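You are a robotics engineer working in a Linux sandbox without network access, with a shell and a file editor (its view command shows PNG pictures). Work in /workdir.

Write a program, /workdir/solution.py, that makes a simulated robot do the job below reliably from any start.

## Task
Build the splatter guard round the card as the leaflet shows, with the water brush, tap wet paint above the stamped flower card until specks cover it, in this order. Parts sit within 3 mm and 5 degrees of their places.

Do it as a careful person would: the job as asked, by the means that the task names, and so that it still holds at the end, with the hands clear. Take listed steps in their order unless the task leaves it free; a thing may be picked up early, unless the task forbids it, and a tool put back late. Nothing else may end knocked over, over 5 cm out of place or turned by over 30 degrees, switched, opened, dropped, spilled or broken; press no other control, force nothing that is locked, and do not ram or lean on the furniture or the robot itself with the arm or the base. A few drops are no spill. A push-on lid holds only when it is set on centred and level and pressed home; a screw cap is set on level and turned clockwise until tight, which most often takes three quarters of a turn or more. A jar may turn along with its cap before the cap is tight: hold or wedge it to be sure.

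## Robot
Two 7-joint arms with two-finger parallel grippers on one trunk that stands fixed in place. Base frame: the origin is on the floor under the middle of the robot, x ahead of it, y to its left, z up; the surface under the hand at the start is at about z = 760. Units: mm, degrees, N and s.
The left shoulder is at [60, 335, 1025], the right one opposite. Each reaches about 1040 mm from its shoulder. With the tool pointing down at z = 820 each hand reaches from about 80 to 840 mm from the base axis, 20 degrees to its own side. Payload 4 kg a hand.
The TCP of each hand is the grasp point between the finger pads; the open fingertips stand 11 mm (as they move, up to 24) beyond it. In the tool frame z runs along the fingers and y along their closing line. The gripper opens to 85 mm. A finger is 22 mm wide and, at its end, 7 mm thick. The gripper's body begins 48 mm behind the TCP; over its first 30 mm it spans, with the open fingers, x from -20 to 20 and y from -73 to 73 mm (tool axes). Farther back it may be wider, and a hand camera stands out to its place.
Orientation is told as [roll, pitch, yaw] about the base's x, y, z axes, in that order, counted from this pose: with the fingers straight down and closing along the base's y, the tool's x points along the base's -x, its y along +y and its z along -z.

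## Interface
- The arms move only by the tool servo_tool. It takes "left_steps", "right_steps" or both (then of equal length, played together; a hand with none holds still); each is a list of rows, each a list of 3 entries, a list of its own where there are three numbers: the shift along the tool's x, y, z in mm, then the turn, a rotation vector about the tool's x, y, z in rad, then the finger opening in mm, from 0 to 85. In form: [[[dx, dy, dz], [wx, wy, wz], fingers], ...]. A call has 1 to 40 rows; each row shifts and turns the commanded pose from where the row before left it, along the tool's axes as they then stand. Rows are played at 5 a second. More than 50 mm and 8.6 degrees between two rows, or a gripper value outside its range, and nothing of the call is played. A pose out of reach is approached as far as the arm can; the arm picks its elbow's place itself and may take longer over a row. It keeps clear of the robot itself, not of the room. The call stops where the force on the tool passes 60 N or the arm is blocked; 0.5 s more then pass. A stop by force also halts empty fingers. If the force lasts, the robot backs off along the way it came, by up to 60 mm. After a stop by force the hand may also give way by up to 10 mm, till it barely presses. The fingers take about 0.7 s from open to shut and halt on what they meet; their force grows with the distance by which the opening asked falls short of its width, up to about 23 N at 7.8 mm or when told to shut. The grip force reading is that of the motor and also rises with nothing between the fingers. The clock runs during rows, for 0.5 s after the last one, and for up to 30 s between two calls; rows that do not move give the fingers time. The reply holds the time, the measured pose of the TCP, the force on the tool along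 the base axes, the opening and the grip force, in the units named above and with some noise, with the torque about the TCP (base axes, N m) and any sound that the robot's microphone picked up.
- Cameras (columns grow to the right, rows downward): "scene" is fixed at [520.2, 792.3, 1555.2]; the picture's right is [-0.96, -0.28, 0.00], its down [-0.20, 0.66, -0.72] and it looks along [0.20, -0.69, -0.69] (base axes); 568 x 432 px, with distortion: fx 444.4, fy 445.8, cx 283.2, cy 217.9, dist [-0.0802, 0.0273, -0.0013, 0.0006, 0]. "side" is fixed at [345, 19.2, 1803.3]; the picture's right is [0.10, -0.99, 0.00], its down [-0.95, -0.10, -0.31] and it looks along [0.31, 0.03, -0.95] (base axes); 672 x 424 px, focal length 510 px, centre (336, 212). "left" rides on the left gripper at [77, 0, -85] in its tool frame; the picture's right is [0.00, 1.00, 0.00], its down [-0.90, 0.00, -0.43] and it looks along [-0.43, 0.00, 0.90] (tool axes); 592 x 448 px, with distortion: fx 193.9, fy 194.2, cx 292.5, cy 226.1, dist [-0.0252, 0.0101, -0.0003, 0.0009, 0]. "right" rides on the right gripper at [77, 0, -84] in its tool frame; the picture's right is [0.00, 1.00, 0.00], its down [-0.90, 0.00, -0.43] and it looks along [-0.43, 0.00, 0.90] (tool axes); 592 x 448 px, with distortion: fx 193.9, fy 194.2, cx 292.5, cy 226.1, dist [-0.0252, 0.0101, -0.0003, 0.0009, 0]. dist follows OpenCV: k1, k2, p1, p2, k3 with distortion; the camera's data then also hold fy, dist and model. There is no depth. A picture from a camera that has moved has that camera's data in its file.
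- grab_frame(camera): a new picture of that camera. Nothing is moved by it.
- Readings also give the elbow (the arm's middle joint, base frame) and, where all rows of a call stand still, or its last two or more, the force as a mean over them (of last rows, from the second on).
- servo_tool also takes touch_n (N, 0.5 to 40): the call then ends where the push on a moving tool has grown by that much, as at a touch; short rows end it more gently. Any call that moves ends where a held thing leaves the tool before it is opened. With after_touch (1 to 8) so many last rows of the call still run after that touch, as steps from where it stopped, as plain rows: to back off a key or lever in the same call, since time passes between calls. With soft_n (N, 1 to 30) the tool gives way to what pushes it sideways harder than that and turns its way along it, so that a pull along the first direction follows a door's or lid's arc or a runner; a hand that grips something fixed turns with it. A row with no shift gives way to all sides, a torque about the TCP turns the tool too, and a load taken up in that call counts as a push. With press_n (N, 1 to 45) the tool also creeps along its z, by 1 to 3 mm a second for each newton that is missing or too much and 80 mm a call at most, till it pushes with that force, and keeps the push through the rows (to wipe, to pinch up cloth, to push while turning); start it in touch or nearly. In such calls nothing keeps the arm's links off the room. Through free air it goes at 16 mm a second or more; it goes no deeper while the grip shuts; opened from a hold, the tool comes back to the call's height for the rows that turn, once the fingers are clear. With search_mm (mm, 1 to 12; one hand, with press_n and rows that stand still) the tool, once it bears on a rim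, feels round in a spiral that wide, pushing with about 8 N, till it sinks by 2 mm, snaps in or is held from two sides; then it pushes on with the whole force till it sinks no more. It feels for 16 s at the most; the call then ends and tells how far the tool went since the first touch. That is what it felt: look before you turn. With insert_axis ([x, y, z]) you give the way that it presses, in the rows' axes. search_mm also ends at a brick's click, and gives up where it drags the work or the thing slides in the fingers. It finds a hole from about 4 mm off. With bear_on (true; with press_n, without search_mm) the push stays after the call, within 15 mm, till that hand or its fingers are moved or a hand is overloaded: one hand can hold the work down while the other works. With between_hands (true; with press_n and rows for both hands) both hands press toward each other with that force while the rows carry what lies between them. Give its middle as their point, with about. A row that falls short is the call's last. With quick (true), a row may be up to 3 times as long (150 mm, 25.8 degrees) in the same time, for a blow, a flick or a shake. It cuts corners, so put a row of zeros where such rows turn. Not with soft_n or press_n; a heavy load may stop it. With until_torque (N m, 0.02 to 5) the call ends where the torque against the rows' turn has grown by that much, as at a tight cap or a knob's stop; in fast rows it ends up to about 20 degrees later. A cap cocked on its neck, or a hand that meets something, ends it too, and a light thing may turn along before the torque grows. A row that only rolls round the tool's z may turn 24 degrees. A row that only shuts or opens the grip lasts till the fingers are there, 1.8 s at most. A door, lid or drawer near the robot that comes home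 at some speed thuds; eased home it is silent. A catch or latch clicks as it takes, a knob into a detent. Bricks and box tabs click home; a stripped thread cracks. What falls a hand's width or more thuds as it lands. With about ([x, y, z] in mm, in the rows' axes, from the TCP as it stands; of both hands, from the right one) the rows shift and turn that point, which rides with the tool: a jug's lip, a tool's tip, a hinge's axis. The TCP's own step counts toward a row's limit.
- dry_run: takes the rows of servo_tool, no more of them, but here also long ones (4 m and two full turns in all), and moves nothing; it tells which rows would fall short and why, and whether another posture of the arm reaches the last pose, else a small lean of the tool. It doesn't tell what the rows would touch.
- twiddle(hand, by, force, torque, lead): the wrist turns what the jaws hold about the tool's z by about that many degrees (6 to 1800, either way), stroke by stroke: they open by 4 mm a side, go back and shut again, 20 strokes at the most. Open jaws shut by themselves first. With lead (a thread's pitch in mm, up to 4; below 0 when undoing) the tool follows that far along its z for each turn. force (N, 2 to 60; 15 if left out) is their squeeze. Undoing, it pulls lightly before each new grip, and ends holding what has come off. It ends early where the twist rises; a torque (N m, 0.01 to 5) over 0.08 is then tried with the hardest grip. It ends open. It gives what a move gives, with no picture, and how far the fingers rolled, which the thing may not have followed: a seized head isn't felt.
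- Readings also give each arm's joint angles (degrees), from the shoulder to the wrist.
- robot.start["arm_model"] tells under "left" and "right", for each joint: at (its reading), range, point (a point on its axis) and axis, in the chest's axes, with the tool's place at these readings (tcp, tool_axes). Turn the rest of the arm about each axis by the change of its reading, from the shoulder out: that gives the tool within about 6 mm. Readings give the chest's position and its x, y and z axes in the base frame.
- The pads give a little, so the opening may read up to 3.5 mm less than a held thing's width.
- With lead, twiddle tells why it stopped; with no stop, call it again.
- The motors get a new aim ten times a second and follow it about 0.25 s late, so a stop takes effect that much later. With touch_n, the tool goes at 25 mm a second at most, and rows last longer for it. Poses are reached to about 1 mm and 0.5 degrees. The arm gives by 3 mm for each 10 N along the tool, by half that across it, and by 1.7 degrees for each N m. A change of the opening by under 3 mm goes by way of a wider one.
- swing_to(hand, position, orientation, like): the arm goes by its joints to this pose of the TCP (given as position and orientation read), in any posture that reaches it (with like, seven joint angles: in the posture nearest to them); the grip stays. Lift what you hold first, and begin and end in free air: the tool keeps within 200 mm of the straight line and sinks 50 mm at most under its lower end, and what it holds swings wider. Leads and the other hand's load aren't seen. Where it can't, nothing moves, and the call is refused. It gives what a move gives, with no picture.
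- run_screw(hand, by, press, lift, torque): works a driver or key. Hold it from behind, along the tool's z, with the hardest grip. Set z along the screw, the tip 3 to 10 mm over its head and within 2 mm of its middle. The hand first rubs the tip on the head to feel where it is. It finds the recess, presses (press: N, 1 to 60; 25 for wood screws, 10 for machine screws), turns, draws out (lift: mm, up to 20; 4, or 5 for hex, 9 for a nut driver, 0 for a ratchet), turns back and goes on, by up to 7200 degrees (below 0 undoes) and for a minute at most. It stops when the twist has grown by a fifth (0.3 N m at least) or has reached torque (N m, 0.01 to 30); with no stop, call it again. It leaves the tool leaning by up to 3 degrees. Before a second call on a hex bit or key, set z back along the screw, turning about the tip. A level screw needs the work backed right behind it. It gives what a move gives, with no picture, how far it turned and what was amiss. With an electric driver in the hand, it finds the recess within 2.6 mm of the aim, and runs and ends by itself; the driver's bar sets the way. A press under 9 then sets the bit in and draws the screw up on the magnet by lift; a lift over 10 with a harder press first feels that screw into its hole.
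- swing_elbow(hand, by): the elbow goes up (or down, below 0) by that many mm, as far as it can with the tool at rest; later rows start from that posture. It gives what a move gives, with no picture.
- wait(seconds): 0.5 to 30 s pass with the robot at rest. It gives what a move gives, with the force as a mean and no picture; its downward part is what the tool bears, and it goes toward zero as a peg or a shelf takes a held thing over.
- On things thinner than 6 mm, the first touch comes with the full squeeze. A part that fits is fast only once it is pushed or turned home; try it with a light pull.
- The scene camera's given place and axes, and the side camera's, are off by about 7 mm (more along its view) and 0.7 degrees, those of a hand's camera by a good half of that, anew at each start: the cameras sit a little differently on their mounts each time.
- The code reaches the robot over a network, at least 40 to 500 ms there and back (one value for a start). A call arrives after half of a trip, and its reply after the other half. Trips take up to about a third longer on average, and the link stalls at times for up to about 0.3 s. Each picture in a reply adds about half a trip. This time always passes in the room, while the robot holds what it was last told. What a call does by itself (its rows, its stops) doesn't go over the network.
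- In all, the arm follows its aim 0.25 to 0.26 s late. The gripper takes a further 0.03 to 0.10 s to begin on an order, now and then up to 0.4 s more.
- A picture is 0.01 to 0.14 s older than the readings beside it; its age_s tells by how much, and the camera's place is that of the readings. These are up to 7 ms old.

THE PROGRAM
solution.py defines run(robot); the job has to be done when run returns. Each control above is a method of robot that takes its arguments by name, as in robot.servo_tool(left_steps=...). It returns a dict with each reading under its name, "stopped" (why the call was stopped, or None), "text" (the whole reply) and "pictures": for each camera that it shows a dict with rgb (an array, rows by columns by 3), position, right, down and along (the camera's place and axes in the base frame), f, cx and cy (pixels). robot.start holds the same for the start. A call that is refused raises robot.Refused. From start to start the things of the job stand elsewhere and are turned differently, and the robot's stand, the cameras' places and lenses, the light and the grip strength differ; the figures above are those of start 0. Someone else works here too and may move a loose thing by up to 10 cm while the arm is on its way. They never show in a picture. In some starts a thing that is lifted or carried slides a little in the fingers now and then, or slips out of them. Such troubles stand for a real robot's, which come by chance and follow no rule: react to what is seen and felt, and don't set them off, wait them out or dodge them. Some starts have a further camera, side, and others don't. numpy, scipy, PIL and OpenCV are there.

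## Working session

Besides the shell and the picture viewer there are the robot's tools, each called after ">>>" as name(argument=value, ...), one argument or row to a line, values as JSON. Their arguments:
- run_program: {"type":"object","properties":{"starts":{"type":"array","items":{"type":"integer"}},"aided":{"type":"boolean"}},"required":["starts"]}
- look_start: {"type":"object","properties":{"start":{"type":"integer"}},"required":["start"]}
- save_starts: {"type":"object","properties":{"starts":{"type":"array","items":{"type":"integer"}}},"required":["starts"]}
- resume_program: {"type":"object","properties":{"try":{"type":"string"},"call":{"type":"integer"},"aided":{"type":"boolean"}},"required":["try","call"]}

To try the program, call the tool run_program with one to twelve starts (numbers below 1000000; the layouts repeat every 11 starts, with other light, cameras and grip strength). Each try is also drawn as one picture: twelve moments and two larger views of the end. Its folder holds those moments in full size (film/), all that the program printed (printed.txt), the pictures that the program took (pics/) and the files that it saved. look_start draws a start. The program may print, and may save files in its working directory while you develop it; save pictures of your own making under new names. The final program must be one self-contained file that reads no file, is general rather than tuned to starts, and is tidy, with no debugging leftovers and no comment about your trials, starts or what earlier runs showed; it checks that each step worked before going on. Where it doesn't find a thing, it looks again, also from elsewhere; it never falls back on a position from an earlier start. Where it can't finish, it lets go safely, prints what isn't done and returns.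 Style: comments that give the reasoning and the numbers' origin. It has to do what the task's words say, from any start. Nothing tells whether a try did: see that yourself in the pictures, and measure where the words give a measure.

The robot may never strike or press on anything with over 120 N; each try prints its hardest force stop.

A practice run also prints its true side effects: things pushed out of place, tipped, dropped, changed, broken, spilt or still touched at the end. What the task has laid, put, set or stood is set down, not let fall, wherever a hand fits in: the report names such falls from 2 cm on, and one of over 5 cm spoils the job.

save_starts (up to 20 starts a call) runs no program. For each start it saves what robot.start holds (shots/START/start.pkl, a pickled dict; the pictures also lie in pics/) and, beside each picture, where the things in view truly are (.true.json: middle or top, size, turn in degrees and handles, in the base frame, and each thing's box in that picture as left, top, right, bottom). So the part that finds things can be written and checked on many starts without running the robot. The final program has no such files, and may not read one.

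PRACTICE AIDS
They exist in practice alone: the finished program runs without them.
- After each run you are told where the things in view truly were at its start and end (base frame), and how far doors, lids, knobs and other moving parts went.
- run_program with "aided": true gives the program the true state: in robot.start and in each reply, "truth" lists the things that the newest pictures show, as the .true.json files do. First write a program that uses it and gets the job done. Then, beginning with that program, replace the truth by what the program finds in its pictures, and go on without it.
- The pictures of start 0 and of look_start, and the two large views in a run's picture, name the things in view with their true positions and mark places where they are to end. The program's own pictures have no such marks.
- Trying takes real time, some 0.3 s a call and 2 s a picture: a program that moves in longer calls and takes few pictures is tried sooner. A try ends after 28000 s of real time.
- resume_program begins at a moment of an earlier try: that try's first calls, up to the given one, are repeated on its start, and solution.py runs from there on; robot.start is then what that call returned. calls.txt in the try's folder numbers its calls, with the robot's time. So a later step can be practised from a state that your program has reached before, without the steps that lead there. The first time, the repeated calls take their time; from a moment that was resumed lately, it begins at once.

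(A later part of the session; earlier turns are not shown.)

```bash
cd /workdir; cat src/60_bench.py
```

```text
# ---------------------------------------------------------------- handling things

SLIDE = 22      # how far a thing may slide in the fingers and still be held: the width of a pad


class Thing:
    """A shape at pose T: in the base frame, or in the tool frame of the hand that holds it."""

    def __init__(self, shape, T):
        self.shape, self.T = shape, T
        self.hand = self.grasp = None
        self.lost = False       # then T is only where it was last
        self.failures = 0


@functools.lru_cache(maxsize=None)
def hand_skin(opening):
    return skin(hand_boxes(opening, 2), 11.0)


def cheapest(costs, n):
    return sorted((c for c in costs if c[0] < 50), key=first)[:n]


def meeting(spot, clearance, left, right):
    """Cost and pose of a thing at which the two hands can both have their grasp on it."""
    if any(gap(a.T @ shift(z=-back), hand_boxes(a.width + 16, 3), apply(b.T, hand_skin(b.width))) < clearance
           for back in (0, 35) for a, b in ((left, right), (right, left))):
        return np.inf, None
    # The hands point at each other across the robot's middle, and both a little ahead or down.
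    own = jaws((0, 0, 0), left.T[:3, 2] + right.T[:3, 2] + 0.01 * left.T[:3, 0], right.T[:3, 2] - left.T[:3, 2])
    best = np.inf, None
    for pitch, roll, ahead in itertools.product((0, 30, 60), (-25, 0, 25), (0, 70)):
        H = shift(*spot) @ shift(ahead) @ turn(X, roll) @ jaws((0, 0, 0), slant(pitch), Y) @ inv(own)
        cost = strain("left", H @ left.T) + strain("right", H @ right.T) + ahead / 700
        cost += sum(10 * max((H @ g.T)[2, 2] + 0.2, 0) for g in (left, right))     # no hand from below
        best = min(best, (cost, H), key=first)
    return best


class Bench(Arms):
    """The arms among the things on the table."""

    def __init__(self, robot):
        super().__init__(robot)
        self.things = []
        self.home = self.board = None       # home: the rail's pose at the start
        self.light = 11.4       # 1.6 short of the brush's width gives about 5 N

    def add(self, shape, T):
        self.things.append(Thing(shape, T))
        return self.things[-1]

    def where(self, thing):
        return self.measured(thing.hand) @ thing.T if thing.hand else thing.T

    def load(self, hand):
        return next((thing for thing in self.things if thing.hand == hand), None)

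    def floor(self, place):
        if self.board and np.abs(apply(inv(self.board.T), place)[:2]).max() < 115:
            return BOARD_TOP
        x, y, _ = apply(inv(self.home), place)
        return MAT if x > -304 and y > -234 else TABLE

    def screens(self, *but):
        """What may hide a thing from a camera."""
        return [(self.where(t), t.shape.cores) for t in self.things
                if t not in but and not t.lost and t.shape not in (LEAFLET, CARD)]

    # ------------------------------------------------------------ keeping clear

    def obstacles(self, hand, *but, other_hand=True):
        clouds = [apply(self.where(t), t.shape.skin) for t in self.things
                  if t not in but and not t.lost and t.shape is not CARD and (t.hand is None or t.hand != hand and other_hand)]
        if other_hand:
            clouds.append(apply(self.aim[OTHER[hand]], hand_skin(round(self.opening(OTHER[hand])))))
        return np.vstack(clouds)

    def room(self, T, opening, points, load=None, slide=SLIDE):
        bodies = [(T, hand_boxes(round(opening)))]
        if load:        # as it hangs, and as it would after a slide down the pads
            bodies += [(T @ shift(-k * T[2, 0], 0, -k * T[2, 2]) @ load.T, load.shape.boxes) for k in (0, slide)]
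        return min(min(gap(U, boxes, points), lowest(U, boxes) - self.floor(U[:3, 3])) for U, boxes in bodies)

    def route(self, hand, goal):
        """The lowest way to the goal that stays 15 clear of everything, or as clear as its ends are."""
        start, points, load = self.aim[hand], self.obstacles(hand), self.load(hand)
        opening = self.opening(hand) if load else self.order[hand]
        ends = [(T[:3, 3], self.room(T, opening, points, load)) for T in (start, goal)]
        best = -np.inf, None
        for up, back in ((None, 0), (0, 0), (30, 0), (60, 0), (30, 80), (100, 0), (100, 80), (60, 160), (150, 0), (150, 160)):
            way = [goal]
            if up is not None:
                top, near = max(start[2, 3], goal[2, 3]) + up, max(start[0, 3], goal[0, 3]) - back
                way = [shift(min(near - T[0, 3], 0), 0, top - T[2, 3]) @ T for T in (start, goal)] + way
            spare = np.inf
            for T, _, _ in self.path(hand, way, 25, 8)[1:]:
                need = min([15] + [room - 1 + 0.1 * np.linalg.norm(T[:3, 3] - at) for at, room in ends])
                spare = min(spare, self.room(T, opening, points, load) - need, 3 - min(strain(hand, T), 10))
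                if spare <= best[0]:
                    break
            best = max(best, (spare, way), key=first)
            if spare >= 0:
                break
        log("  tight route", hand, best[0]) if best[0] < 0 else None
        if best[0] < -12:
            raise Trouble(f"the {hand} hand has no clear way")
        return best[1]

    def move(self, hand, *way, **options):
        """A move that nothing should stop."""
        stopped = self.go(hand, *way, **options)
        self.check_holds()
        if stopped:
            raise Trouble(f"the {hand} hand was stopped: {stopped}")

    def check_holds(self):
        for hand in OTHER:
            thing = self.load(hand)
            if thing and (self.opening(hand) < 1 or self.last[hand + "_finger_force"] < 1.2):
                # The call ends a few rows after the loss, so the thing fell farther back on the way.
                back = (self.came_from[hand] - self.measured(hand))[:2, 3]
                back = unit(back) * min(np.linalg.norm(back) / 2, 160)
                thing.T, thing.hand, thing.lost = shift(*back) @ self.where(thing), None, True
                self.go(hand, self.order[hand] + 6)
                raise Trouble(f"the {thing.shape.name} left the {hand} hand")

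    def travel(self, hand, goal, opening=None):
        """The arm picks its own elbow, which can wander down to the table or run a joint to its end."""
        for remedy in (None, self.raise_elbow, self.park):
            if remedy:
                remedy(hand)
            try:
                way = self.route(hand, goal)
            except Trouble:     # the other hand may be what blocks it
                self.park(OTHER[hand])
                way = self.route(hand, goal)
            self.move(hand, *way, *([] if opening is None else [opening]), *REST)
            if max(apart(goal, self.measured(hand))) < 6:
                if self.last[hand + "_elbow"][2] < TABLE + 280:
                    self.raise_elbow(hand)
                return
        raise Trouble(f"the {hand} arm does not reach")

    def standpoint(self, hand, poses, opening, clearance):
        """The first of the poses that is clear and easy for the arm, else the easiest clear one, else None."""
        points, load = self.obstacles(hand), self.load(hand)
        for T in sorted(poses, key=lambda T: max(strain(hand, T), 0.6)):
            if strain(hand, T) < 1.3 and self.room(T, opening, points, load) > clearance:
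                return T
        return None

    def park(self, hand):
        """To free air on the hand's own side, where the arm can swing back to its usual posture."""
        side, twist = np.sign(SHOULDER[hand][1]), np.clip(self.twist[hand], -60, 60)
        spot = tool((450, 480 * side, 1000), 10, 0, twist)
        self.move(hand, *self.route(hand, spot), HOLD)
        if not self.untangle(hand):
            # A wrist that is the wrong way round rights itself if it is straightened and the elbow raised.
            self.move(hand, *self.route(hand, tool((550, 480 * side, 1000), 45, 15 * side, twist)), HOLD)
            self.raise_elbow(hand, 400)
            self.move(hand, *self.route(hand, spot), HOLD)

    def make_way(self, hand):
        if self.aim[hand][1, 3] * np.sign(SHOULDER[hand][1]) < 400:
            self.park(hand)

    def settle(self, hand, goal, tolerance=0.7):
        """Each move ends a little off, so repeat it until the fingers stand evenly round the goal."""
        for _ in range(4):
            off = np.abs(apply(inv(goal), self.measured(hand)[:3, 3]))
            if off[1] < tolerance and off.max() < 2 * tolerance:
                break
            self.move(hand, goal, *REST)

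    # ------------------------------------------------------------ choosing grasps

    def fitness(self, hand, T, grasp, points, lift):
        """The cost of standing at T with this grasp, coming in along the fingers and going up; inf if it can't."""
        if T[2, 2] > 0.05:
            return np.inf
        height = min(lowest(T, hand_boxes(w)) for w in (grasp.width, grasp.opening)) - self.floor(apply(T, 15 * Z))
        cost = max(strain(hand, T), strain(hand, shift(z=lift) @ T)) if height > 0.5 else np.inf
        if cost > 1.3:
            return np.inf
        boxes = hand_boxes(grasp.opening, 3)
        room = min(gap(T @ shift(z=-back), boxes, points) for back in (0, 25, 55))
        return cost + max(8 - room, 0) / 5 + max(5 - height, 0) / 5 if room > 1 else np.inf

    def pick_cost(self, hand, thing, grasp, points):
        """Where other things stand close, the fingers go in less wide open."""
        best = np.inf, grasp
        for play, extra in ((7, 0.8), (11, 0.3), (16, 0)):
            grasp = grasp._replace(opening=min(grasp.width + play, 85))
            cost = self.fitness(hand, thing.T @ grasp.T, grasp, points, 60) + grasp.cost + extra
            if cost >= best[0]:
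                break
            best = cost, grasp
        return best

    def meeting(self, thing, taker, grasp, held, clearance=6, height=880):
        """Things change hands low and near where they were picked up, but never over the guard."""
        spot = 500, np.clip(self.where(thing)[1, 3] - 20, -150, self.home[1, 3] - 170), height
        return meeting(spot, clearance, **{taker: grasp, OTHER[taker]: held})

    def offer(self, thing, taker, grasp):
        """Hold the thing out to the other hand."""
        held, points = thing.grasp._replace(T=inv(thing.T)), self.obstacles(taker, other_hand=False)
        for height in range(860, 1000, 20):
            H = self.meeting(thing, taker, grasp, held, 2, height)[1]
            if H is None:
                raise Trouble(f"the {thing.shape.name} sits badly in the hand")
            if min(self.room(H @ held.T, held.opening, points, thing), self.room(H @ grasp.T, grasp.opening, points)) > 20:
                break
        self.make_way(taker)
        self.travel(thing.hand, H @ held.T)

    def plan(self, thing, ends, last):
        """The cheapest chain of (hand, grasp) that leaves the thing in the hand `last`.

        `ends` gives the cost of each grasp for what is to be done next.
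        """
        every, other = GRASPS[thing.shape], OTHER[last]
        starts = {hand: [] for hand in OTHER}
        if thing.hand:
            starts[thing.hand] = [(0.0, thing.grasp._replace(T=inv(thing.T), plain=inv(thing.T)))]
        else:
            points = self.obstacles(last, thing, other_hand=False)
            points = points[points[:, 2] > min(self.floor(thing.T[:3, 3]), lowest(thing.T, thing.shape.boxes) + 1) + 0.5]
            starts = {hand: cheapest([self.pick_cost(hand, thing, g, points) for g in every], 150) for hand in OTHER}
        plains = {id(g.plain): g for g in every + [g for _, g in starts[last] if thing.hand]}
        final = {key: ends(g) for key, g in plains.items()}
        finals = cheapest([(final[id(g.plain)] + g.cost, g) for g in every if not g.feel], 48)
        best = min([(cost + final[id(g.plain)], [g]) for cost, g in starts[last]] + [(12.0, [])], key=first)

        def hand_over(best, chains):
            for cost, chain in sorted([(a + b + 1.5, [*chain, end]) for a, chain in chains for b, end in finals], key=first):
                if cost < best[0]:
                    best = min(best, (cost + self.meeting(thing, last, chain[-1], chain[-2])[0], chain), key=first)
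            return best

        best = hand_over(best, [(cost, [g]) for cost, g in starts[other]])
        for cost, g in starts[last][:4] if best[0] > 6 else []:
            best = hand_over(best, cheapest([(cost + 1.5 + m.cost + self.meeting(thing, other, m, g)[0], [g, m]) for m in every if not m.feel], 8))
        if not best[1]:
            if not thing.hand:
                self.drag_clear(thing)
            raise Trouble(f"no hand can get at the {thing.shape.name}")
        log("plan", thing.shape.name, best[0], [(brief(g.T), g.opening) for g in best[1]])
        chain = [g._replace(plain=g.T) for g in best[1][:-1]] + best[1][-1:]      # only the last grasp renames
        return list(zip((last, other, last)[-len(chain):], chain))[bool(thing.hand):]

    # ------------------------------------------------------------ measuring things again

    def confirm(self, thing, pictures):
        """Measure a thing that lies still, or learn that someone has moved it."""
        # Moved along its length, it would still fit by its long edges.
        length = thing.shape.boxes[:, 1, 0].max()
        moved = [thing.T @ shift(x) for x in 8 * np.arange(-length // 8, length // 8 + 1)]
        T, score = refit(thing.shape, thing.T, moved, pictures, (2, 2, 0.2, 0.1, 0.1, 2), self.screens(thing))
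        if score < 0.73 * thing.shape.proof:
            thing.lost = True
            raise Trouble(f"the {thing.shape.name} is not where it was")
        thing.T = T

    def inspect(self, thing, pictures):
        """Measure a held thing: it can slide over the pads and pivot between them."""
        hand = self.measured(thing.hand)
        # Held by two edges, it can also rock; the pads' faces keep anything else square.
        rocks = thing.grasp.width > 50 or thing.grasp.width == 26
        freedom = (1, 0.1, 1, 1 if rocks else 0.1, 1, 0.1)
        # Rival poses, in steps of 7 mm and 7 degrees: first the likely ones, then all.
        likely = [(x, 0, z, 0, a, 0) for x, z, a in itertools.product((-1, 0, 1), repeat=3)]
        likely += [(*(-k * unit(hand[2, :3] * (1, 0, 1))), 0, 0, 0) for k in (2, 3, 4)]
        likely += [(0, 0, 0, k, 0, 0) for k in (-3, -2, -1, 1, 2, 3) if rocks]
        for steps in (likely, itertools.product(range(-2, 3), [0], range(-2, 4), [0], range(-4, 5), [0])):
            slid = [hand @ shift(z=12) @ nudge(7 * np.array(step)) @ shift(z=-12) @ thing.T for step in steps]
            T, score = refit(thing.shape, self.where(thing), slid, pictures, freedom, self.screens(thing), hand[:3, :3])
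            if score > (0.35 if thing.shape is BRUSH else 0.58):    # the brush's clear barrel shows few edges
                break
        if score < 0.3:
            raise Trouble(f"the {thing.shape.name} can't be made out in the {thing.hand} hand")
        # The fingers hide most of a post, so it is known better from where it stood.
        if thing.shape is not POST or max(apart(T, self.where(thing))) > 1.2:
            thing.T = inv(hand) @ T

    # ------------------------------------------------------------ taking hold and letting go

    def pinch(self, hand):
        """Hold the brush with about 5.5 N: much more pumps water from its barrel, less lets it creep out.

        The left hand sets this by feel. The right one holds the stiff head, which is 1 mm thinner.
        """
        for slack in (1.3, 1.5, 2, 2.5, 3):     # the opening has steps of 0.3, each worth up to 4 N; err on the light side
            order = self.light - (hand == "right")
            self.go(hand, order + 4.6, order, *REST)    # from 3 mm or less, the fingers would chatter at full force
            excess = self.last[hand + "_finger_force"] - 5.5
            log("  pinch", hand, self.light, excess + 5.5, self.opening(hand))
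            if -slack < excess < 1 or excess < -4.3 or hand == "right":
                break
            self.light = float(np.clip(self.light + excess / 5, 10.3, 11.8))
        return excess > -4.3

    def grip(self, hand, thing, grasp):
        """Close the fingers, which stand round the thing, and open those of the hand that had it."""
        giver, T = thing.hand, self.where(thing) @ grasp.T
        self.settle(hand, T)
        if grasp.feel:      # nearly shut first, as the fingertips swing down while they close
            self.move(hand, grasp.width + 6)
            self.touch(hand, 9 * T[:3, 2], 2)
        stood = self.measured(hand)
        if thing.shape is BRUSH:
            self.move(hand, 20.5)     # by steps, as the pads' impact also pumps
            held = self.pinch(hand)
        else:
            self.go(hand, 0, 0)
            held = max(grasp.width - 4.5, 1) < self.opening(hand) < grasp.width + (6 if giver else 3.5)
        if not held:
            thing.lost = giver is None
            raise Trouble(f"the fingers missed the {thing.shape.name}")
        # The pads centre and square the thing; along them it stays as it stood.
        thing.T = nudge(as_nudge(inv(stood) @ T) * [1, 0, 1, 0, 1, 0]) @ inv(grasp.plain)
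        thing.hand, thing.grasp = hand, grasp
        if giver:
            self.go(giver, min(self.opening(giver) + 16, 85), HOLD)     # a thing that settles may be told as lost
            self.check_holds()

    def take(self, hand, thing, grasp):
        """Come in along the fingers and grip a thing that lies still or is held out by the other hand."""
        giver = thing.hand
        expected = self.where(thing)
        self.travel(hand, expected @ grasp.T @ shift(z=-55), grasp.opening)
        if not giver and self.wrist_bend(hand) < 0:     # it has come down the wrong way round
            self.park(hand)
            self.travel(hand, expected @ grasp.T @ shift(z=-55))
        if giver:
            self.inspect(thing, [self.look(hand), self.look(giver)])
        else:
            self.confirm(thing, [self.look(hand)])
        if max(apart(expected, self.where(thing))) > 8:
            raise Trouble(f"the {thing.shape.name} has shifted, so the grasp is to be chosen anew")
        T = self.where(thing) @ grasp.T
        self.move(hand, T @ shift(z=-40), step=12)
        if self.go(hand, T, *REST, step=5, touch_n=8) and apart(T, self.measured(hand))[0] > 3:
            thing.lost = giver is None
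            raise Trouble(f"the fingers met something on their way to the {thing.shape.name}")
        self.grip(hand, thing, grasp)
        if giver:
            self.move(giver, self.aim[giver] @ shift(z=-70), step=15)

    def lift(self, hand):
        """Straight up, until the load is out of any slot or groove even if it slides."""
        thing, points = self.load(hand), self.obstacles(hand, other_hand=False)
        free = (up for up in range(20, 80, 10) if gap(shift(z=up) @ self.where(thing), thing.shape.boxes, points) > 4)
        self.move(hand, shift(z=next(free, 80) + SLIDE) @ self.aim[hand], step=8)

    def fetch(self, thing, ends, last="left", lift=True):
        """Get the thing into the hand `last`, by way of the other one if need be."""
        for hand in OTHER:
            if self.wrist_bend(hand) < -25:      # a wrist bent upward may come down the wrong way round
                self.park(hand)
        for hand, grasp in self.plan(thing, ends, last):
            if thing.hand:
                self.offer(thing, hand, grasp)
                self.take(hand, thing, grasp)
            else:
                self.make_way(OTHER[hand])
                self.take(hand, thing, grasp)
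                if lift or hand != last:
                    self.lift(hand)

    def release(self, hand):
        thing = self.load(hand)
        thing.T, thing.hand = self.where(thing), None
        self.move(hand, min(thing.grasp.width + 16, 85), HOLD, self.aim[hand] @ shift(z=-50), *REST, step=12)

    def set_down(self, hand, T):
        """Lower the load from above the pose T until the table takes it, and let go."""
        thing = self.load(hand)
        self.travel(hand, shift(z=SLIDE + 15) @ T @ inv(thing.T))
        with contextlib.suppress(Trouble):
            self.inspect(thing, [self.look(hand)])
        self.move(hand, shift(z=10) @ T @ inv(thing.T), HOLD, step=8)
        self.touch(hand, (0, 0, -12), 2.5)
        self.check_holds()
        self.release(hand)

    # ------------------------------------------------------------ after a mishap

    def back_off(self):
        """Get both hands into free air: an empty one back along its fingers, then a full one straight up."""
        for hand in sorted(OTHER, key=lambda hand: bool(self.load(hand))):
            self.resync(hand)
            with contextlib.suppress(Trouble):
                if self.room(self.aim[hand], self.opening(hand), self.obstacles(hand), self.load(hand)) > 25:
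                    continue
                if self.load(hand):
                    self.lift(hand)
                else:
                    opening = min(max(self.order[hand], self.opening(hand) + 6), 85)
                    self.move(hand, opening, HOLD, self.aim[hand] @ shift(z=-55), step=12)

    def drag(self, thing, motions, opening=0):
        """Press the fingertips on a thing and draw it along, by the first of the motions that a hand has room for."""
        own, points = apply(thing.T, thing.shape.skin), self.obstacles("left", thing, other_hand=False)
        tops = [p for p in own[::5] if own[np.linalg.norm((own - p)[:, :2], axis=1) < 14, 2].max() < p[2] + 5]
        length = thing.shape.skin[:, 0].max()
        spots = [min(tops, key=lambda p: np.linalg.norm(p - apply(thing.T, k * length * X) - 10 * Z)) for k in (0, -0.4, 0.4, -0.8, 0.8)]
        thing.lost = True
        for motion, spot, twist, hand in itertools.product(motions, spots, range(-90, 90, 15), OTHER):
            T = tool(spot + fingertip(opening) * Z, twist=wrap(heading(thing.T[:3, 0]) + twist, 180))
            way = [shift(z=50) @ T, T, shift(*(motion @ T - T)[:3, 3] / 2) @ T, motion @ T]
            if all(strain(hand, U) < 1.2 and gap(U, hand_boxes(opening, 3), points) > 3 for U in way):
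                log("drag", thing.shape.name, hand, brief(T), brief(motion @ T))
                self.make_way(OTHER[hand])
                self.travel(hand, way[0], opening)
                self.move(hand, shift(z=12) @ T, HOLD, step=10)
                if self.touch(hand, (0, 0, -18), 2):
                    self.go(hand, motion @ self.aim[hand], step=5, swing=3, press_n=3)      # under what slides the mat
                    self.resync(hand)
                self.move(hand, shift(z=60) @ self.aim[hand], step=10)
                return

    def drag_clear(self, thing):
        """Draw a thing that is hemmed in 70 mm along, where it runs into least and ends up most in the open."""
        points, boxes = self.obstacles("left", thing, other_hand=False), thing.shape.boxes
        points = points[(points[:, 2] > lowest(thing.T, boxes) + 2) & inside(thing.T, boxes, points, 110)]

        def cost(way):
            met = np.any([inside(shift(*(far * way)) @ thing.T, boxes, points) for far in np.arange(6, 70, 2.5)], 0)
            return 5 * met.sum() + inside(shift(*(70 * way)) @ thing.T, boxes, points, 35).sum()

        ways = [bearing(heading(thing.T[:3, 0]) + a) for a in range(0, 360, 30)]
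        self.drag(thing, [shift(*(70 * way)) for way in sorted(ways, key=cost) if thing.T[0, 3] + 70 * way[0] > 400][:5])

    def put_aside(self, hand):
        """Set the load down as it hangs, on a free spot near the robot, to be found and taken anew."""
        thing, points = self.load(hand), self.obstacles(hand, other_hand=False)
        self.make_way(OTHER[hand])
        poses = []
        for x, y, tilt, twist in itertools.product((430, 380, 500), range(-300, 301, 100), (0, 30, 60), (0, 90, -90)):
            T = tool((x, y, 0), tilt, twist, twist)
            T[2, 3] = self.floor(T[:3, 3]) - min(lowest(T @ thing.T, thing.shape.boxes), lowest(T, hand_boxes(0)) - 4)
            room = min(gap(T, hand_boxes(85), points), gap(T @ thing.T, thing.shape.boxes, points))
            poses.append((40 - room + 20 * strain(hand, T) + 0.5 * (T @ thing.T)[2, 3], T @ thing.T))
        self.set_down(hand, min(poses, key=first)[1])
        thing.lost = True

    def stand_clear(self):
        """End with both hands empty and away from the work."""
        if not self.things:     # they haven't come near the table yet
            return
        self.back_off()
        for hand in OTHER:
            with contextlib.suppress(Trouble, self.robot.Refused):
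                if self.load(hand):
                    self.put_aside(hand)
                if self.room(self.aim[hand], self.opening(hand), self.obstacles(hand)) < 35:
                    self.park(hand)
```

```bash
cd /workdir; cat src/40_parts.py src/55_grasps.py src/30_shape.py
```

```text
# ---------------------------------------------------------------- the things, as measured

BOARD_TOP = TABLE + 9
SPAN = 80.0              # from the rail's middle to each post


def tenon_and_pin(s):
    return s.block((-4.9, -4.9, -40), (4.9, 4.9, -30)).barrel(Z, 30, 39, 4).barrel(Z, 39, 43, 4, 3).rim(43 * Z, Z, 3)


def post_shape():
    """28 square and 60 tall, a 3.6 groove down each side, a square tenon below, a pin on top."""
    s, half, lip = Shape("post", "wood", 4), 14, 1.8
    for u, v in ((X, Y), (Y, -X), (-X, -Y), (-Y, X)):
        s.solid(lip * (u + v) - 30 * Z, half * (u + v) + 29.4 * Z)
        s.line(half * (u + v) - 30 * Z, half * (u + v) + 28 * Z, u, v)
        for a, b in ((u, v), (v, u)):
            s.line(half * a + lip * b - 30 * Z, half * a + lip * b + 28 * Z, a, -b, DARK)
            for z, up, out, gap in ((-30, -Z, half, lip), (29.6, Z, 13.7, 2.2)):      # the top edges are chamfered
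                s.line(out * a + gap * b + z * Z, out * (a + b) + z * Z, up, a)
                s.line(6 * a + gap * b + z * Z, half * a + gap * b + z * Z, up, -b, DARK)
    return tenon_and_pin(s.solid((-5, -5, -30), (5, 5, 30)))


def board_shape():
    """The parts board: two post holders, slotted blocks for three panels, two cradles for the rod."""
    s = Shape("board", "wood", 7, proof=0.45).block((-115, -115, -9), (115, 115, 0))
    for side in (1, -1):
        s.block((70 * side - 16, -34, 0), (70 * side + 16, -2, 12)).rim([70 * side, -18, 12], Z, 5.4, "hole")
        s.solid((60 * side - 4, -111, 0), (60 * side + 4, -90, 18), (1, 1, 5))
        for y in (100, 62, 24):
            s.solid((45 * side - 10, y - 9, 0), (45 * side + 10, y + 9, 14))
    return s


def long_panel_shape():
    """208 by 73; at +x a tongue that passes over the rail, near -x the notch for the rod."""
    outline = [(-104, -36.5), (96, -36.5), (96, -21.5), (104, -21.5), (104, 36.5),
               (-64.2, 36.5), (-64.2, 18), (-75.2, 18), (-75.2, 36.5), (-104, 36.5)]
    s = Shape("long panel", "any", 5).prism(outline, -1.5, 1.5, (X, Z, Y))
    return s.solid((-104, -1.5, -36.5), (96, 1.5, 18)).solid((-64, -1.5, -21.5), (104, 1.5, 36.5)).solid((-104, -1.5, 17), (-75, 1.5, 36.5))


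def palette_shape():
    """170 by 80, in four columns of wells. The tops of its walls are brighter than anything beside them."""
    s = Shape("palette", "any", 5).solid((-85, -40, -15), (85, 40, 0))
    for side in (1, -1):
        s.line((-81, 40 * side, 0), (81, 40 * side, 0), Z, side * Y, DARK)
        for x in (85, 43.5, 2, -39.5):
            s.line((x * side, -36, 0), (x * side, 36, 0), Z, side * X, DARK)
    return s.spot("crimson", (-33, 20, -11), (-35, 30, -10), (-10, 28, -10))


# The rail's frame is the guard's: on its top face, x away from the card, y along it.
RAIL = Shape("rail", "teal", 5).block((-14, -97, -14), (14, 97, 0)).square_hole(0, SPAN, 0, 5.1).square_hole(0, -SPAN, 0, 5.1)
POST = post_shape()
POST_ENDS = tenon_and_pin(Shape("post's ends", "wood", 2).solid((-14, -14, -29.9), (14, 14, 29.9)))
SHORT = Shape("short panel", "any", 4).block((-74.5, -1.5, -29.5), (74.5, 1.5, 29.5))
LONG = long_panel_shape()
for panel, half in ((SHORT, 65), (LONG, 90)):
    panel.spot("tinted", *itertools.product(np.linspace(-half, half, 4), [0], (-22, 0, 22)))
BRACE = Shape("brace", "wood", 5).block((-97, -12, -5), (97, 12, 5))
for end, face in itertools.product((SPAN, -SPAN), (Z, -Z)):
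    BRACE.rim(end * X + 5 * face, face, 4.25, "hole")
ROD = Shape("rod", "any", 5, ("greenish", 92.5)).barrel(X, -92, 92, 5).barrel(X, 92, 104, 9).barrel(X, -104, -92, 9)
for end in (X, -X):
    ROD.rim(103.5 * end, end, 8.5).rim(92 * end, -end, 8.5)
ROD.spot("teal", 98 * X, -98 * X)
BRUSH = Shape("brush", "any", 4, ("black", 52.5), proof=0.66)
BRUSH.barrel(X, -51, 62, 6.5).barrel(X, 62, 80, 6.5, 5).barrel(X, 80, 95, 5, 2)
BRUSH.rim(52 * X, X, 6.5, "collar", 32).rim(-51 * X, -X, 6, n=24)
BRUSH.spot("dark", 58 * X, 70 * X, 80 * X, 88 * X).spot("fair", -45 * X, -15 * X, 15 * X, 40 * X)
BOARD = board_shape()
CARD = Shape("card", "paper", 6, proof=0.78).solid((-108, -44.5, -0.4), (108, 44.5, 0))
for side in (1, -1):
    CARD.line((-108, 44.5 * side, 0), (108, 44.5 * side, 0), Z, side * Y, DARK)
    CARD.line((108 * side, -44.5, 0), (108 * side, 44.5, 0), Z, side * X, DARK)
PALETTE = palette_shape()
JAR = Shape("jar", "any", 5).rim([0, 0, 82], Z, 29.6, n=36).solid((-35, -20, 0), (35, 20, 82)).solid((-20, -35, 0), (20, 35, 82)).solid((-29, -29, 0), (29, 29, 82))
# The leaflet stands just behind the rail and leans back by 17 degrees.
LEAFLET = Shape("leaflet", "any", 5).solid((0, -135, 0), (1, 295, 292))
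BEHIND_RAIL = shift(23, 0, -14) @ turn(Y, 17)

# Where the leaflet has the parts, in the rail's frame.
PLACES = {
    "left post": shift(0, SPAN, 30),
    "right post": shift(0, -SPAN, 30),
    "back": level(0, 0, 29.5, 90),
    "left side": shift(-110.3, SPAN, 22.5),
    "right side": shift(-110.3, -SPAN, 22.5),
    "top": level(0, 0, 65, 90),
    "bar": level(-180, 0, 45.5, 90),
}


# ---------------------------------------------------------------- ways to hold each part

# T is the tool's pose in the thing's frame. It is `plain` turned by a twin: a
# turn that leaves the thing looking the same. `plain` is how the hand sits
# once the thing's frame has been renamed by that turn. With a `final` grasp
# the part can be set in. With `feel` the fingers go on until they meet the table.
Grasp = collections.namedtuple("Grasp", "T width opening cost plain final feel", defaults=[False])


def grasps(twins, holds, upset=0.0):
    """All variants of the holds (place, along, closing, width, cost, final, feel)."""
    plains = [(jaws(place, along, side * closing), *rest) for place, along, closing, *rest in holds for side in (1, -1)]
    return [Grasp(twin @ T, width, min(width + 16, 85), cost + upset * (twin[2, 2] < 0), T, *flags)
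            for T, width, cost, *flags in plains for twin in twins]


def slant(degrees, toward=X):
    return np.sin(np.radians(degrees)) * toward - np.cos(np.radians(degrees)) * Z


def tips_at(place, along, width):
    return np.array(place, float) - fingertip(width) * along


def post_holds():
    for tilt, height in itertools.product((0, 20, 32, 45, 60, 75, 90, 110, 135), (12, -3, -18)):
        along, cost = slant(tilt), abs(tilt - 32) / 90 + (12 - height) / 80
        if tilt <= 60:
            yield tips_at(height * Z + 19 * along, along, 28), along, Y, 28, cost, True
        if tilt >= 45:      # for a post that lies: the pads end 4 above the face that it lies on
            depth = (10 - 11 * abs(along[2])) / along[0]
            yield tips_at(height * Z + depth * along, along, 28), along, Y, 28, cost + 0.3, tilt <= 60
    for tilt in (0, 25, 45, 60):
        # By the pin, with a corner of the pads: that leaves the body free for the other hand.
        corner = np.array([-11 * np.cos(np.radians(2 * tilt)), 0, 32])
        yield tips_at(corner + 11 * slant(tilt + 90), slant(tilt), 8), slant(tilt), Y, 8, 0.8 + tilt / 200, False


def panel_holds(width, places, short):
    half = width / 2
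    for x, tilt, depth in itertools.product(places, (-45, -30, -15, 0, 15, 25, 35, 45), (26, 18)):
        # By the faces, with the lowest corner of the pads that far under the top edge.
        tips = (x, 0, half - depth + 11 * abs(np.sin(np.radians(tilt))))
        cost = abs(tilt) / 150 + abs(x) / 300 + (26 - depth) / 30
        yield tips_at(tips, slant(tilt), 3), slant(tilt), Y, 3, cost, not short
        if not short and depth == 26:       # a long panel that has fallen may be upside down
            yield tips_at(np.multiply(tips, (1, 1, -1)), slant(180 - tilt), 3), slant(180 - tilt), Y, 3, cost, False
    for x, face in itertools.product((-1.1 * width - 4, *places, 1.1 * width + 4), (Y, -Y)):
        # By the long edges: well within the pads, or from the table with the very tips. A panel that
        # lies on something is taken askew, so that the finger at its low edge stands flat on the table.
        yield tips_at(x * X + 12 * face, face, width), face, Z, width, abs(x) / 200, short and x == 0
        for askew, low in [(0, Z), *itertools.product((6, 12, 20, 28), (Z, -Z))]:
            c, s, _ = bearing(askew)
            along, closing, span = c * face + s * low, c * low - s * face, c * width + 3 * s
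            tips = x * X + half * low - 1.5 * face - span / 2 * closing
            yield tips_at(tips, along, span), along, closing, round(span), 1 + abs(x) / 150, False, True


def brace_holds():
    for x, tilt in itertools.product((-70, -38, 0, 38, 70), (-45, -30, -15, 0, 15, 30, 45)):
        corner, cost = 11 * abs(np.sin(np.radians(tilt))), abs(tilt) / 60 + abs(x) / 200
        yield tips_at((x, 0, corner - 3.5), slant(tilt), 24), slant(tilt), Y, 24, cost, False
        along = turn(X, -90)[:3, :3] @ slant(tilt)
        yield tips_at((x, corner - 10, 0), along, 10), along, Z, 10, cost, False
    # Only a slanted hand reaches the pins. It holds the brace level across two opposite edges.
    across = unit([0, -24, 10])
    for x, tilt in ((0, 0), (0, 30), (0, -30), (-25, 35), (25, -35)):
        along = turn(X, -22.6)[:3, :3] @ slant(tilt)
        yield tips_at(x * X + 15 * along, along, 26), along, across, 26, abs(tilt) / 150 + abs(x) / 100, True


def round_holds(places, width, depth):
    for x, tilt in itertools.product(places, (-40, -20, 0, 20, 40)):
        tips = (x, 0, 11 * abs(np.sin(np.radians(tilt))) - depth)
        yield tips_at(tips, slant(tilt), width), slant(tilt), Y, width, abs(tilt) / 80 + abs(x) / 200, x == 0


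FLIPS = [np.eye(4), turn(X, 180), turn(Y, 180), turn(Z, 180)]
ROLLS = [turn(X, a) for a in range(0, 360, 20)]
GRASPS = {
    POST: grasps([turn(Z, a) for a in range(0, 360, 90)], post_holds()),
    SHORT: grasps(FLIPS, panel_holds(59, (-50, 0, 50), True), upset=0.6),
    LONG: grasps(FLIPS[:1], panel_holds(73, (-40, 10, 40, 70), False)),
    BRACE: grasps(FLIPS, brace_holds(), upset=2.5),
    ROD: grasps(ROLLS, round_holds((-35, 0, 35, 70), 10, 10)),
    # For tapping, the brush lies along the fingers like a pen.
    BRUSH: grasps(ROLLS, [*round_holds((-25, 52), 13, 4.5), (tips_at((0, 0, 0), X, 13), X, Y, 13, 0, True)]),
}

# ---------------------------------------------------------------- shapes and their fit to pictures

PLAIN, OUTLINE, DARK = range(3)     # an edge shows anyhow; only as an outline; as the lip of a dark gap


class Shape:
    """A thing as solid boxes (for clearance and hiding) and points along its edges (for fitting)."""

    def __init__(self, name, colour, spacing, ends=("any", np.inf), proof=0.62):
        self.name, self.colour, self.spacing = name, colour, spacing
        self.ends = ends                        # another colour, and from how far along x it has that
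        self.proof = proof                      # the share of its edges that must be seen to believe in it
        self.boxes = np.zeros((0, 2, 3))
        self.cores = np.zeros((0, 2, 3))        # boxes that lie wholly inside it
        self.edges = np.zeros((0, 13))          # point, direction, normals of the two faces, kind
        self.spots = []                         # (colour, points) that tell it from things of like outline

    def skin(self):
        return skin(self.boxes)

    def line(self, a, b, face, other, kind=PLAIN):
        """For a DARK edge, `face` is the lit face and `other` looks into the gap."""
        a, b = np.array(a, float), np.array(b, float)
        n = max(2, int(np.linalg.norm(b - a) / self.spacing + 0.43))
        rows = [np.r_[a + f * (b - a), unit(b - a), face, other, kind] for f in (np.arange(n) + 0.7) / (n + 0.4)]
        self.edges = np.vstack([self.edges, rows])
        return self

    def spot(self, colour, *points):
        self.spots.append((colour, np.array(points, float)))
        return self

    def solid(self, low, high, inset=(0.05, 0.05, 0.05)):
        low, high = np.minimum(low, high), np.maximum(low, high)
        self.boxes = np.concatenate([self.boxes, [[low, high]]])
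        self.cores = np.concatenate([self.cores, [[low + inset, high - inset]]])
        return self

    def prism(self, corners, z0, z1, axes=np.eye(3), kind=PLAIN):
        """The edges of a counter-clockwise polygon drawn out along the third of `axes`."""
        u, v, w = np.array(axes, float)
        ring = [x * u + y * v for x, y in corners]
        normals = [unit(np.cross(b - a, np.cross(u, v))) for a, b in zip(ring, ring[1:] + ring[:1])]
        for i, (a, b) in enumerate(zip(ring, ring[1:] + ring[:1])):
            self.line(a + z1 * w, b + z1 * w, w, normals[i], kind)
            self.line(a + z0 * w, b + z0 * w, -w, normals[i], kind)
            if np.cross(normals[i - 1], normals[i]) @ np.cross(u, v) > 0 and z1 - z0 > 2:
                self.line(a + z0 * w, a + z1 * w, normals[i - 1], normals[i], kind)
        return self

    def block(self, low, high):
        (x0, y0, z0), (x1, y1, z1) = low, high
        return self.solid(low, high).prism([(x0, y0), (x1, y0), (x1, y1), (x0, y1)], z0, z1)

    def rim(self, centre, axis, radius, of="end", n=12):
        """The round edge of an end, of a hole, or of a collar where a barrel turns dark."""
        axis = np.array(axis, float)
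        u = np.roll(axis, 1)
        for a in np.arange(n) * 2 * np.pi / n:
            out = np.cos(a) * u + np.sin(a) * np.cross(axis, u)
            faces = {"end": (*axis, *out, PLAIN), "hole": (*axis, *-out, DARK), "collar": (*out, *axis, DARK)}[of]
            self.edges = np.vstack([self.edges, np.r_[centre + radius * out, np.cross(axis, out), faces]])
        return self

    def barrel(self, axis, start, end, radius, end_radius=None):
        """A round part on one of the shape's own axes."""
        end_radius = radius if end_radius is None else end_radius
        u, v = np.roll(axis, 1), np.roll(axis, 2)
        for a in np.arange(16) * np.pi / 8:
            left, out, right = (np.cos(b) * u + np.sin(b) * v for b in (a - np.pi / 16, a, a + np.pi / 16))
            self.line(start * axis + radius * out, end * axis + end_radius * out, left, right, OUTLINE)
        wide = max(radius, end_radius)
        inset = (wide - 0.68 * min(radius, end_radius)) * (u + v) + 0.05
        return self.solid(start * axis - wide * (u + v), end * axis + wide * (u + v), inset)

    def square_hole(self, x, y, z, half):
        for u in (X, Y, -X, -Y):
            middle, along = np.array([x, y, z]) + half * u, half * np.cross(Z, u)
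            self.line(middle - along, middle, Z, -u, DARK).line(middle, middle + along, Z, -u, DARK)
        return self


def skin(boxes, spacing=6.0):
    """Points all over the faces of some boxes."""
    points = []
    for low, high in boxes:
        lines = [np.linspace(a, b, int(np.ceil((b - a) / spacing)) + 1) for a, b in zip(low, high)]
        for k in range(3):
            face = [line[[0, -1]] if i == k else line for i, line in enumerate(lines)]
            points.append(np.stack(np.meshgrid(*face), -1).reshape(-1, 3))
    return np.unique(np.vstack(points).round(1), axis=0)


def inside(T, boxes, points, margin=0.0):
    local = apply(inv(T), points)[:, None]
    return ((local > boxes[:, 0] - margin) & (local < boxes[:, 1] + margin)).all(2).any(1)


def edges_in_view(shape, T, picture, others=()):
    """The rows of shape.edges that the picture can show, and which of them are outline."""
    e = shape.edges
    origin = apply(inv(T), picture.place)
    toward = unit(origin - e[:, :3])
    first, second = (toward * e[:, 6:9]).sum(1), (toward * e[:, 9:12]).sum(1)
    outline = (first > 0) != (second > 0)
    # A crease beside a face seen almost edge-on melts into the outline next to it.
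    crease = np.minimum(first, second) > 0.12
    keep = np.choose(e[:, 12].astype(int), [outline | crease, outline, first > 0.25])
    keep[keep] = ~ray_hits(origin, e[keep, :3], shape.cores, 0.3)
    points = apply(T, e[:, :3])
    at = picture.project(points)
    keep &= (at > 3).all(1) & (at < np.array(picture.rgb.shape[1::-1]) - 4).all(1)
    if others:
        keep &= sample(picture.claimed, at, cv2.INTER_NEAREST) == 0
    for U, boxes in [*picture.hands, *others]:
        back = inv(U)
        keep[keep] = ~ray_hits(apply(back, picture.place), apply(back, points[keep]), boxes, 1.0)
    return e[keep], outline[keep] & (e[keep, 12] != DARK)


def find_edges(shape, T, picture, edges, outline, reach):
    """Search across each edge point, `reach` mm either way.

    Gives the offset found (pixels), its weight, and how the offset changes
    as the point moves (pixels per mm).
    """
    points = apply(T, edges[:, :3])
    at = picture.project(points)
    rates = np.stack([picture.project(points + d) - at for d in (X, Y, Z)], -1)
    dark = edges[:, 12] == DARK
    outward = (edges[:, 9:12] + edges[:, 6:9] * ~dark[:, None]) @ T[:3, :3].T
    along = np.einsum("nij,nj->ni", rates, edges[:, 3:6] @ T[:3, :3].T)
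    across = unit(along)[:, ::-1] * [1, -1]
    across *= np.where(np.einsum("ni,nij,nj->n", across, rates, outward) < 0, -1, 1)[:, None]
    rate = np.einsum("ni,nij->nj", across, rates)
    scale = np.linalg.norm(rate, axis=1)
    wide = np.maximum(reach * scale, 1.5)
    limit = np.ceil(min(wide.max(), 25)) + 2
    steps = np.arange(-limit, limit + 0.1, 0.5)
    line = at[:, None] + steps[:, None] * across[:, None]
    profile = sum(sample(picture.map("channels"), line + k * unit(along)[:, None], cv2.INTER_CUBIC) for k in (-1.2, 0, 1.2)) / 3
    slope = (profile[:, 2:] - profile[:, :-2]) / (profile[..., 0].mean(1)[:, None, None] + 25)
    strength = np.where(dark[:, None], np.maximum(-slope[..., 0], 0), np.linalg.norm(slope, axis=2))
    at_end = np.abs(edges[:, 0]) > shape.ends[1]
    own = sample(picture.map(shape.colour), line)
    own[at_end] = sample(picture.map(shape.ends[0]), line[at_end])
    before, here, after = strength[:, 2:-4], strength[:, 3:-3], strength[:, 4:-2]
    inner, outer, steps = own[:, :-8], own[:, 8:], steps[4:-4]
    # An edge counts by its contrast, up to a point, and only with the thing's colour on its inner side.
    worth = ramp(here, 0.012, 0.05) * (0.6 + 0.4 * ramp(here, 0.05, 0.25)) * (here >= before) * (here > after) * inner
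    choice = worth * (1 + outline[:, None] * (inner - outer)) * np.exp(-0.8 * (steps / wide[:, None]) ** 2)
    n, best = np.arange(len(at)), (choice * (np.abs(steps) <= wide[:, None])).argmax(1)
    a, b, c = before[n, best], here[n, best], after[n, best]
    offset = steps[best] + np.clip(0.25 * (c - a) / np.maximum(2 * b - a - c, 1e-9), -0.5, 0.5)
    # Points that crowd in the picture count less; a coloured end, which nothing else resembles, counts double.
    crowding = np.minimum(np.linalg.norm(along, axis=1) * shape.spacing / 2.5, 1) * (1 + at_end)
    return offset, worth[n, best] * (np.abs(offset) <= wide + 0.5), rate, crowding


def fit(shape, T, pictures, freedom, reaches=(5, 3, 1.5, 1), others=(), axes=None):
    """Move the shape, or a rigid list of (shape, offset), from T onto its edges in the pictures.

    `freedom` holds how far T may be off: along three axes (mm) and about them
    (degrees); the base's axes unless others are given. Returns the pose and the
    share of the edge points in view that lie on an edge.
    """
    parts = shape if isinstance(shape, list) else [(shape, np.eye(4))]
    axes = np.eye(3) if axes is None else axes
    freedom = np.asarray(freedom, float)
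    start, v = T, np.zeros(6)
    for reach in reaches:
        found = []
        for picture, (part, place) in itertools.product(pictures, parts):
            rest = [(T @ at, other.cores) for other, at in parts if at is not place]
            edges, outline = edges_in_view(part, T @ place, picture, [*others, *rest])
            if len(edges) > 5:
                offset, worth, rate, crowding = find_edges(part, T @ place, picture, edges, outline, reach)
                lever = np.radians(np.cross(apply(place, edges[:, :3]) @ T[:3, :3].T, rate))
                found.append(np.column_stack([offset, worth, crowding, rate @ axes, lever @ axes]))
        if not found:
            return start, 0.0
        found = np.vstack(found)
        offset, worth, crowding, J = found[:, 0], found[:, 1], found[:, 2], found[:, 3:] * freedom
        wide = np.maximum(reach * np.linalg.norm(found[:, 3:6], axis=1), 1.5)
        step = np.zeros(6)
        for tight in (1.0, 0.6, 0.4, 0.3, 0.3):
            weight = 2 * worth * crowding / (1 + ((offset - J @ step) / (tight * wide)) ** 2) ** 2
            step = np.linalg.solve(J.T @ (J * weight[:, None]) + np.eye(6), J.T @ (weight * offset) - v)
        v += step
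        move = nudge(np.r_[axes @ (v * freedom)[:3], axes @ (v * freedom)[3:]])
        T = pose(start[:3, 3] + move[:3, 3], move[:3, :3] @ start[:3, :3])
    on_edge = ramp(worth, 0.05, 0.4) * ramp(np.abs(offset - J @ step), 1.3, 0.7)
    return T, float(on_edge @ crowding / max(crowding.sum(), 12))



def refit(shape, known, rivals, pictures, freedom, others, axes=None):
    """Fit the shape where it is thought to be, and from rival poses, which count if clearly better."""
    T, score = fit(shape, known, pictures, freedom, (3, 1.5, 1), others, axes)
    rivals = [fit(shape, U, pictures, 3 * np.array(freedom), (5, 3, 1.5, 1), others, axes) for U in rivals]
    log("  refit", getattr(shape, "name", "frame"), as_nudge(inv(known) @ T), score, "rival", [(as_nudge(inv(known) @ U), round(q, 2)) for U, q in sorted(rivals, key=lambda r: r[1])[-1:] if q > score + 0.04])
    # A freer fit must do better by 0.08 than the tight one, and a distant one by as much again.
    ranked = [(score, T, score)] + [(rival - 0.08 - 0.08 * ramp(max(apart(U, known)), 2, 6), U, rival) for U, rival in rivals]
    return max(ranked, key=first)[1:]
```

```bash
cd /workdir; cat dev/main_h.py; grep -n "def true_brush" -A14 dev/devkit.py; for s in 218 222 220; do echo == $s; grep DATA runs/079_start$s/log.txt | tail -4; grep -n -i "left the\|stopped\|lost" runs/079_start$s/log.txt | tail -3; done
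```

```text
import traceback
def run(robot):
    j=Painter(Spy(robot)); S=int(os.getcwd().split('start')[-1]); todo=[(f,st) for _ in range(7) for f in (0.35,0,-0.35) for st in ('full',)]
    ST={'full':STROKE}
    def rounds():
        j.fetch(j.brush,lambda g:0 if g.final and g.plain[2,0]>0 else np.inf)
        B=j.card_frame()@level(20,0,170,-55)@turn(Y,11)@turn(X,-16)@shift(-TIP); j.tapping_pose=lambda aim:B
        j.into_fork(B); j.regrip(True); light=j.light
        while todo:
            f,st=todo.pop(0)
            def pinch(h):
                o=light+f if h=='left' else light-1
                j.go(h,o+4.6,o,*REST); return True
            j.pinch=pinch
            try: j.regrip()
            finally: del j.pinch
            j.carry_to(B)
            for k in range(2):
                j.look('right'); a=true_brush(j); F=j.last['left_finger_force']
                if k and a and (a[0][2]<-6 or a[0][0]>8): break
                log('TRY',round(light+f,2),F,st,k)
                j.move_both([j.hands_at(B, stroke=s) for s in ST[st]], 16, quick=True, step=149, swing=25)
                for h in OTHER: j.resync(h)
                j.look('right'); b=true_brush(j)
                if a and b: log('DATA',round(light+f,2),F,j.last['left_finger_force'],k,*a[0].round(1),a[1][2].round(1),*b[0].round(1),b[1][2].round(1),st)
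    try:
        j.survey(); j.persist(rounds)
    except Exception: log(traceback.format_exc())
57:def true_brush(s):
58-    g=lambda n:[np.array(x['centre']) for x in s.robot.truth or [] if x['name']==n]
59-    b,f=g('water brush'),g('water brush tuft') or g('water brush head')
60-    if not(b and f): return ''
61-    L=inv(s.where(s.brush)); return apply(L,b[0]),apply(L,f[0])
62-_OLD=np.zeros((0,3))
63-def log_specks(s,p,frame,pts,counts,shares):
64-    global _OLD
65-    now=apply(inv(frame),pts); new=[q for q in now if not len(_OLD) or np.linalg.norm(_OLD-q,axis=1).min()>1.5]; _OLD=np.vstack([_OLD,*new])
66-    np.save(f'new{s.robot.n+BASE:03d}.npy',np.reshape(new,(-1,3)))
67-    G=apply(frame,plane_grid(np.arange(125,-125,-.4),np.arange(85,-85,-.4),0))
68-    cv2.imwrite(f'card{s.robot.n+BASE:03d}.png',np.clip(sample(p.balanced(),p.project(G),cv2.INTER_CUBIC),0,255).astype(np.uint8)[...,::-1])
69-    log('  specks',len(now),'new',len(new),'mid',np.median(np.reshape(new or [[0,0,0]],(-1,3)),0)[:2].round(),'sd',np.std(np.reshape(new or [[0,0,0]],(-1,3)),0)[:2].round(),'cells',counts.T.tolist(),'shares',(shares.T*9.9).astype(int).tolist())
70-def true_thing(s,shape):
71-    w=shape.name.split()[0]
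== 218
DATA 10.58 6.1 5.7 1 1.5 -0.2 -3.4 -12.4 4.7 0.8 -6.1 -12.8 full
DATA 10.23 6.7 6.6 0 -0.1 -0.1 -1.0 0.6 1.6 -0.0 -2.9 -13.9 full
DATA 10.23 6.6 6.8 1 1.6 -0.0 -2.9 -13.9 7.1 0.5 -5.8 -12.3 full
DATA 10.93 6.6 5.7 0 -1.6 0.5 -0.4 0.9 1.2 -0.2 -3.3 -16.4 full
274:#197 t302.7  L15 [585.6, 283.0, 942.3] F[0.5, -1.2, -0.4] w10.8 q[-35, 49, -8, 115, -90, 73, 146] e1300 R15 [652.3, 211.4, 959.5] F[-2.3, -1.4, -3.7] w85.1 q[14, 68, -59, 93, -21, -53, -38] e1191 {'quick': 1.0} {'stopped': 'stopped in row 6 (left hand): the held thing left the tool; the commanded p'} 
276:MISHAP the brush left the left hand
285:    save(self, "lost")
== 222
DATA 11.83 3.6 2.9 1 3.3 -0.1 -5.3 8.6 8.1 0.4 -11.1 13.8 full
DATA 11.48 7.1 4.5 0 0.4 -0.2 0.5 -0.2 3.6 0.0 -3.8 5.8 full
DATA 11.48 4.5 4.2 1 3.6 0.0 -3.8 5.8 6.7 0.1 -6.4 10.1 full
DATA 11.13 4.7 6.2 0 0.5 -0.0 -1.2 -0.9 4.1 0.1 -3.3 5.4 full
177:#121 t217.7  L15 [630.7, 283.3, 945.7] F[-1.0, 0.0, 2.7] w11.3 q[-33, 50, -8, 106, -89, 70, 139] e1293 R15 [700.0, 214.0, 967.1] F[-0.3, 1.1, 5.8] w85.3 q[26, 57, -29, 86, -15, -40, -67] e1255 {'quick': 1.0} {'stopped': 'stopped in row 8 (left hand): the held thing left the tool; the commanded p', 'heard': 'thud'} 
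179:MISHAP the brush left the left hand
188:    save(self, "lost")
== 220
DATA 11.01 4.1 3.5 0 -0.3 -0.1 0.8 -0.2 1.3 0.4 -6.7 -11.8 full
DATA 10.66 4.5 4.6 0 -0.4 -0.3 -0.6 -0.1 1.6 -0.2 -6.4 -11.6 full
DATA 10.31 5.7 5.5 0 -1.0 0.2 0.6 -0.1 3.0 -0.4 -4.7 -10.6 full
DATA 10.31 5.5 5.6 1 3.0 -0.4 -4.7 -10.6 7.1 0.3 -6.7 12.5 full
196:#141 t216.3  L15 [691.2, 383.4, 971.7] F[0.5, 0.4, -1.2] w11.2 q[-43, 56, -16, 84, -75, 71, 123] e1256 R15 [746.6, 312.5, 947.7] F[0.6, -0.1, -0.5] w85.0 q[23, 83, -73, 57, -27, -39, -9] e1082 {'quick': 1.0} {'stopped': 'stopped in row 13 (left hand): the held thing left the tool; the commanded ', 'heard': 'thud'} 
198:MISHAP the brush left the left hand
207:    save(self, "lost")
```

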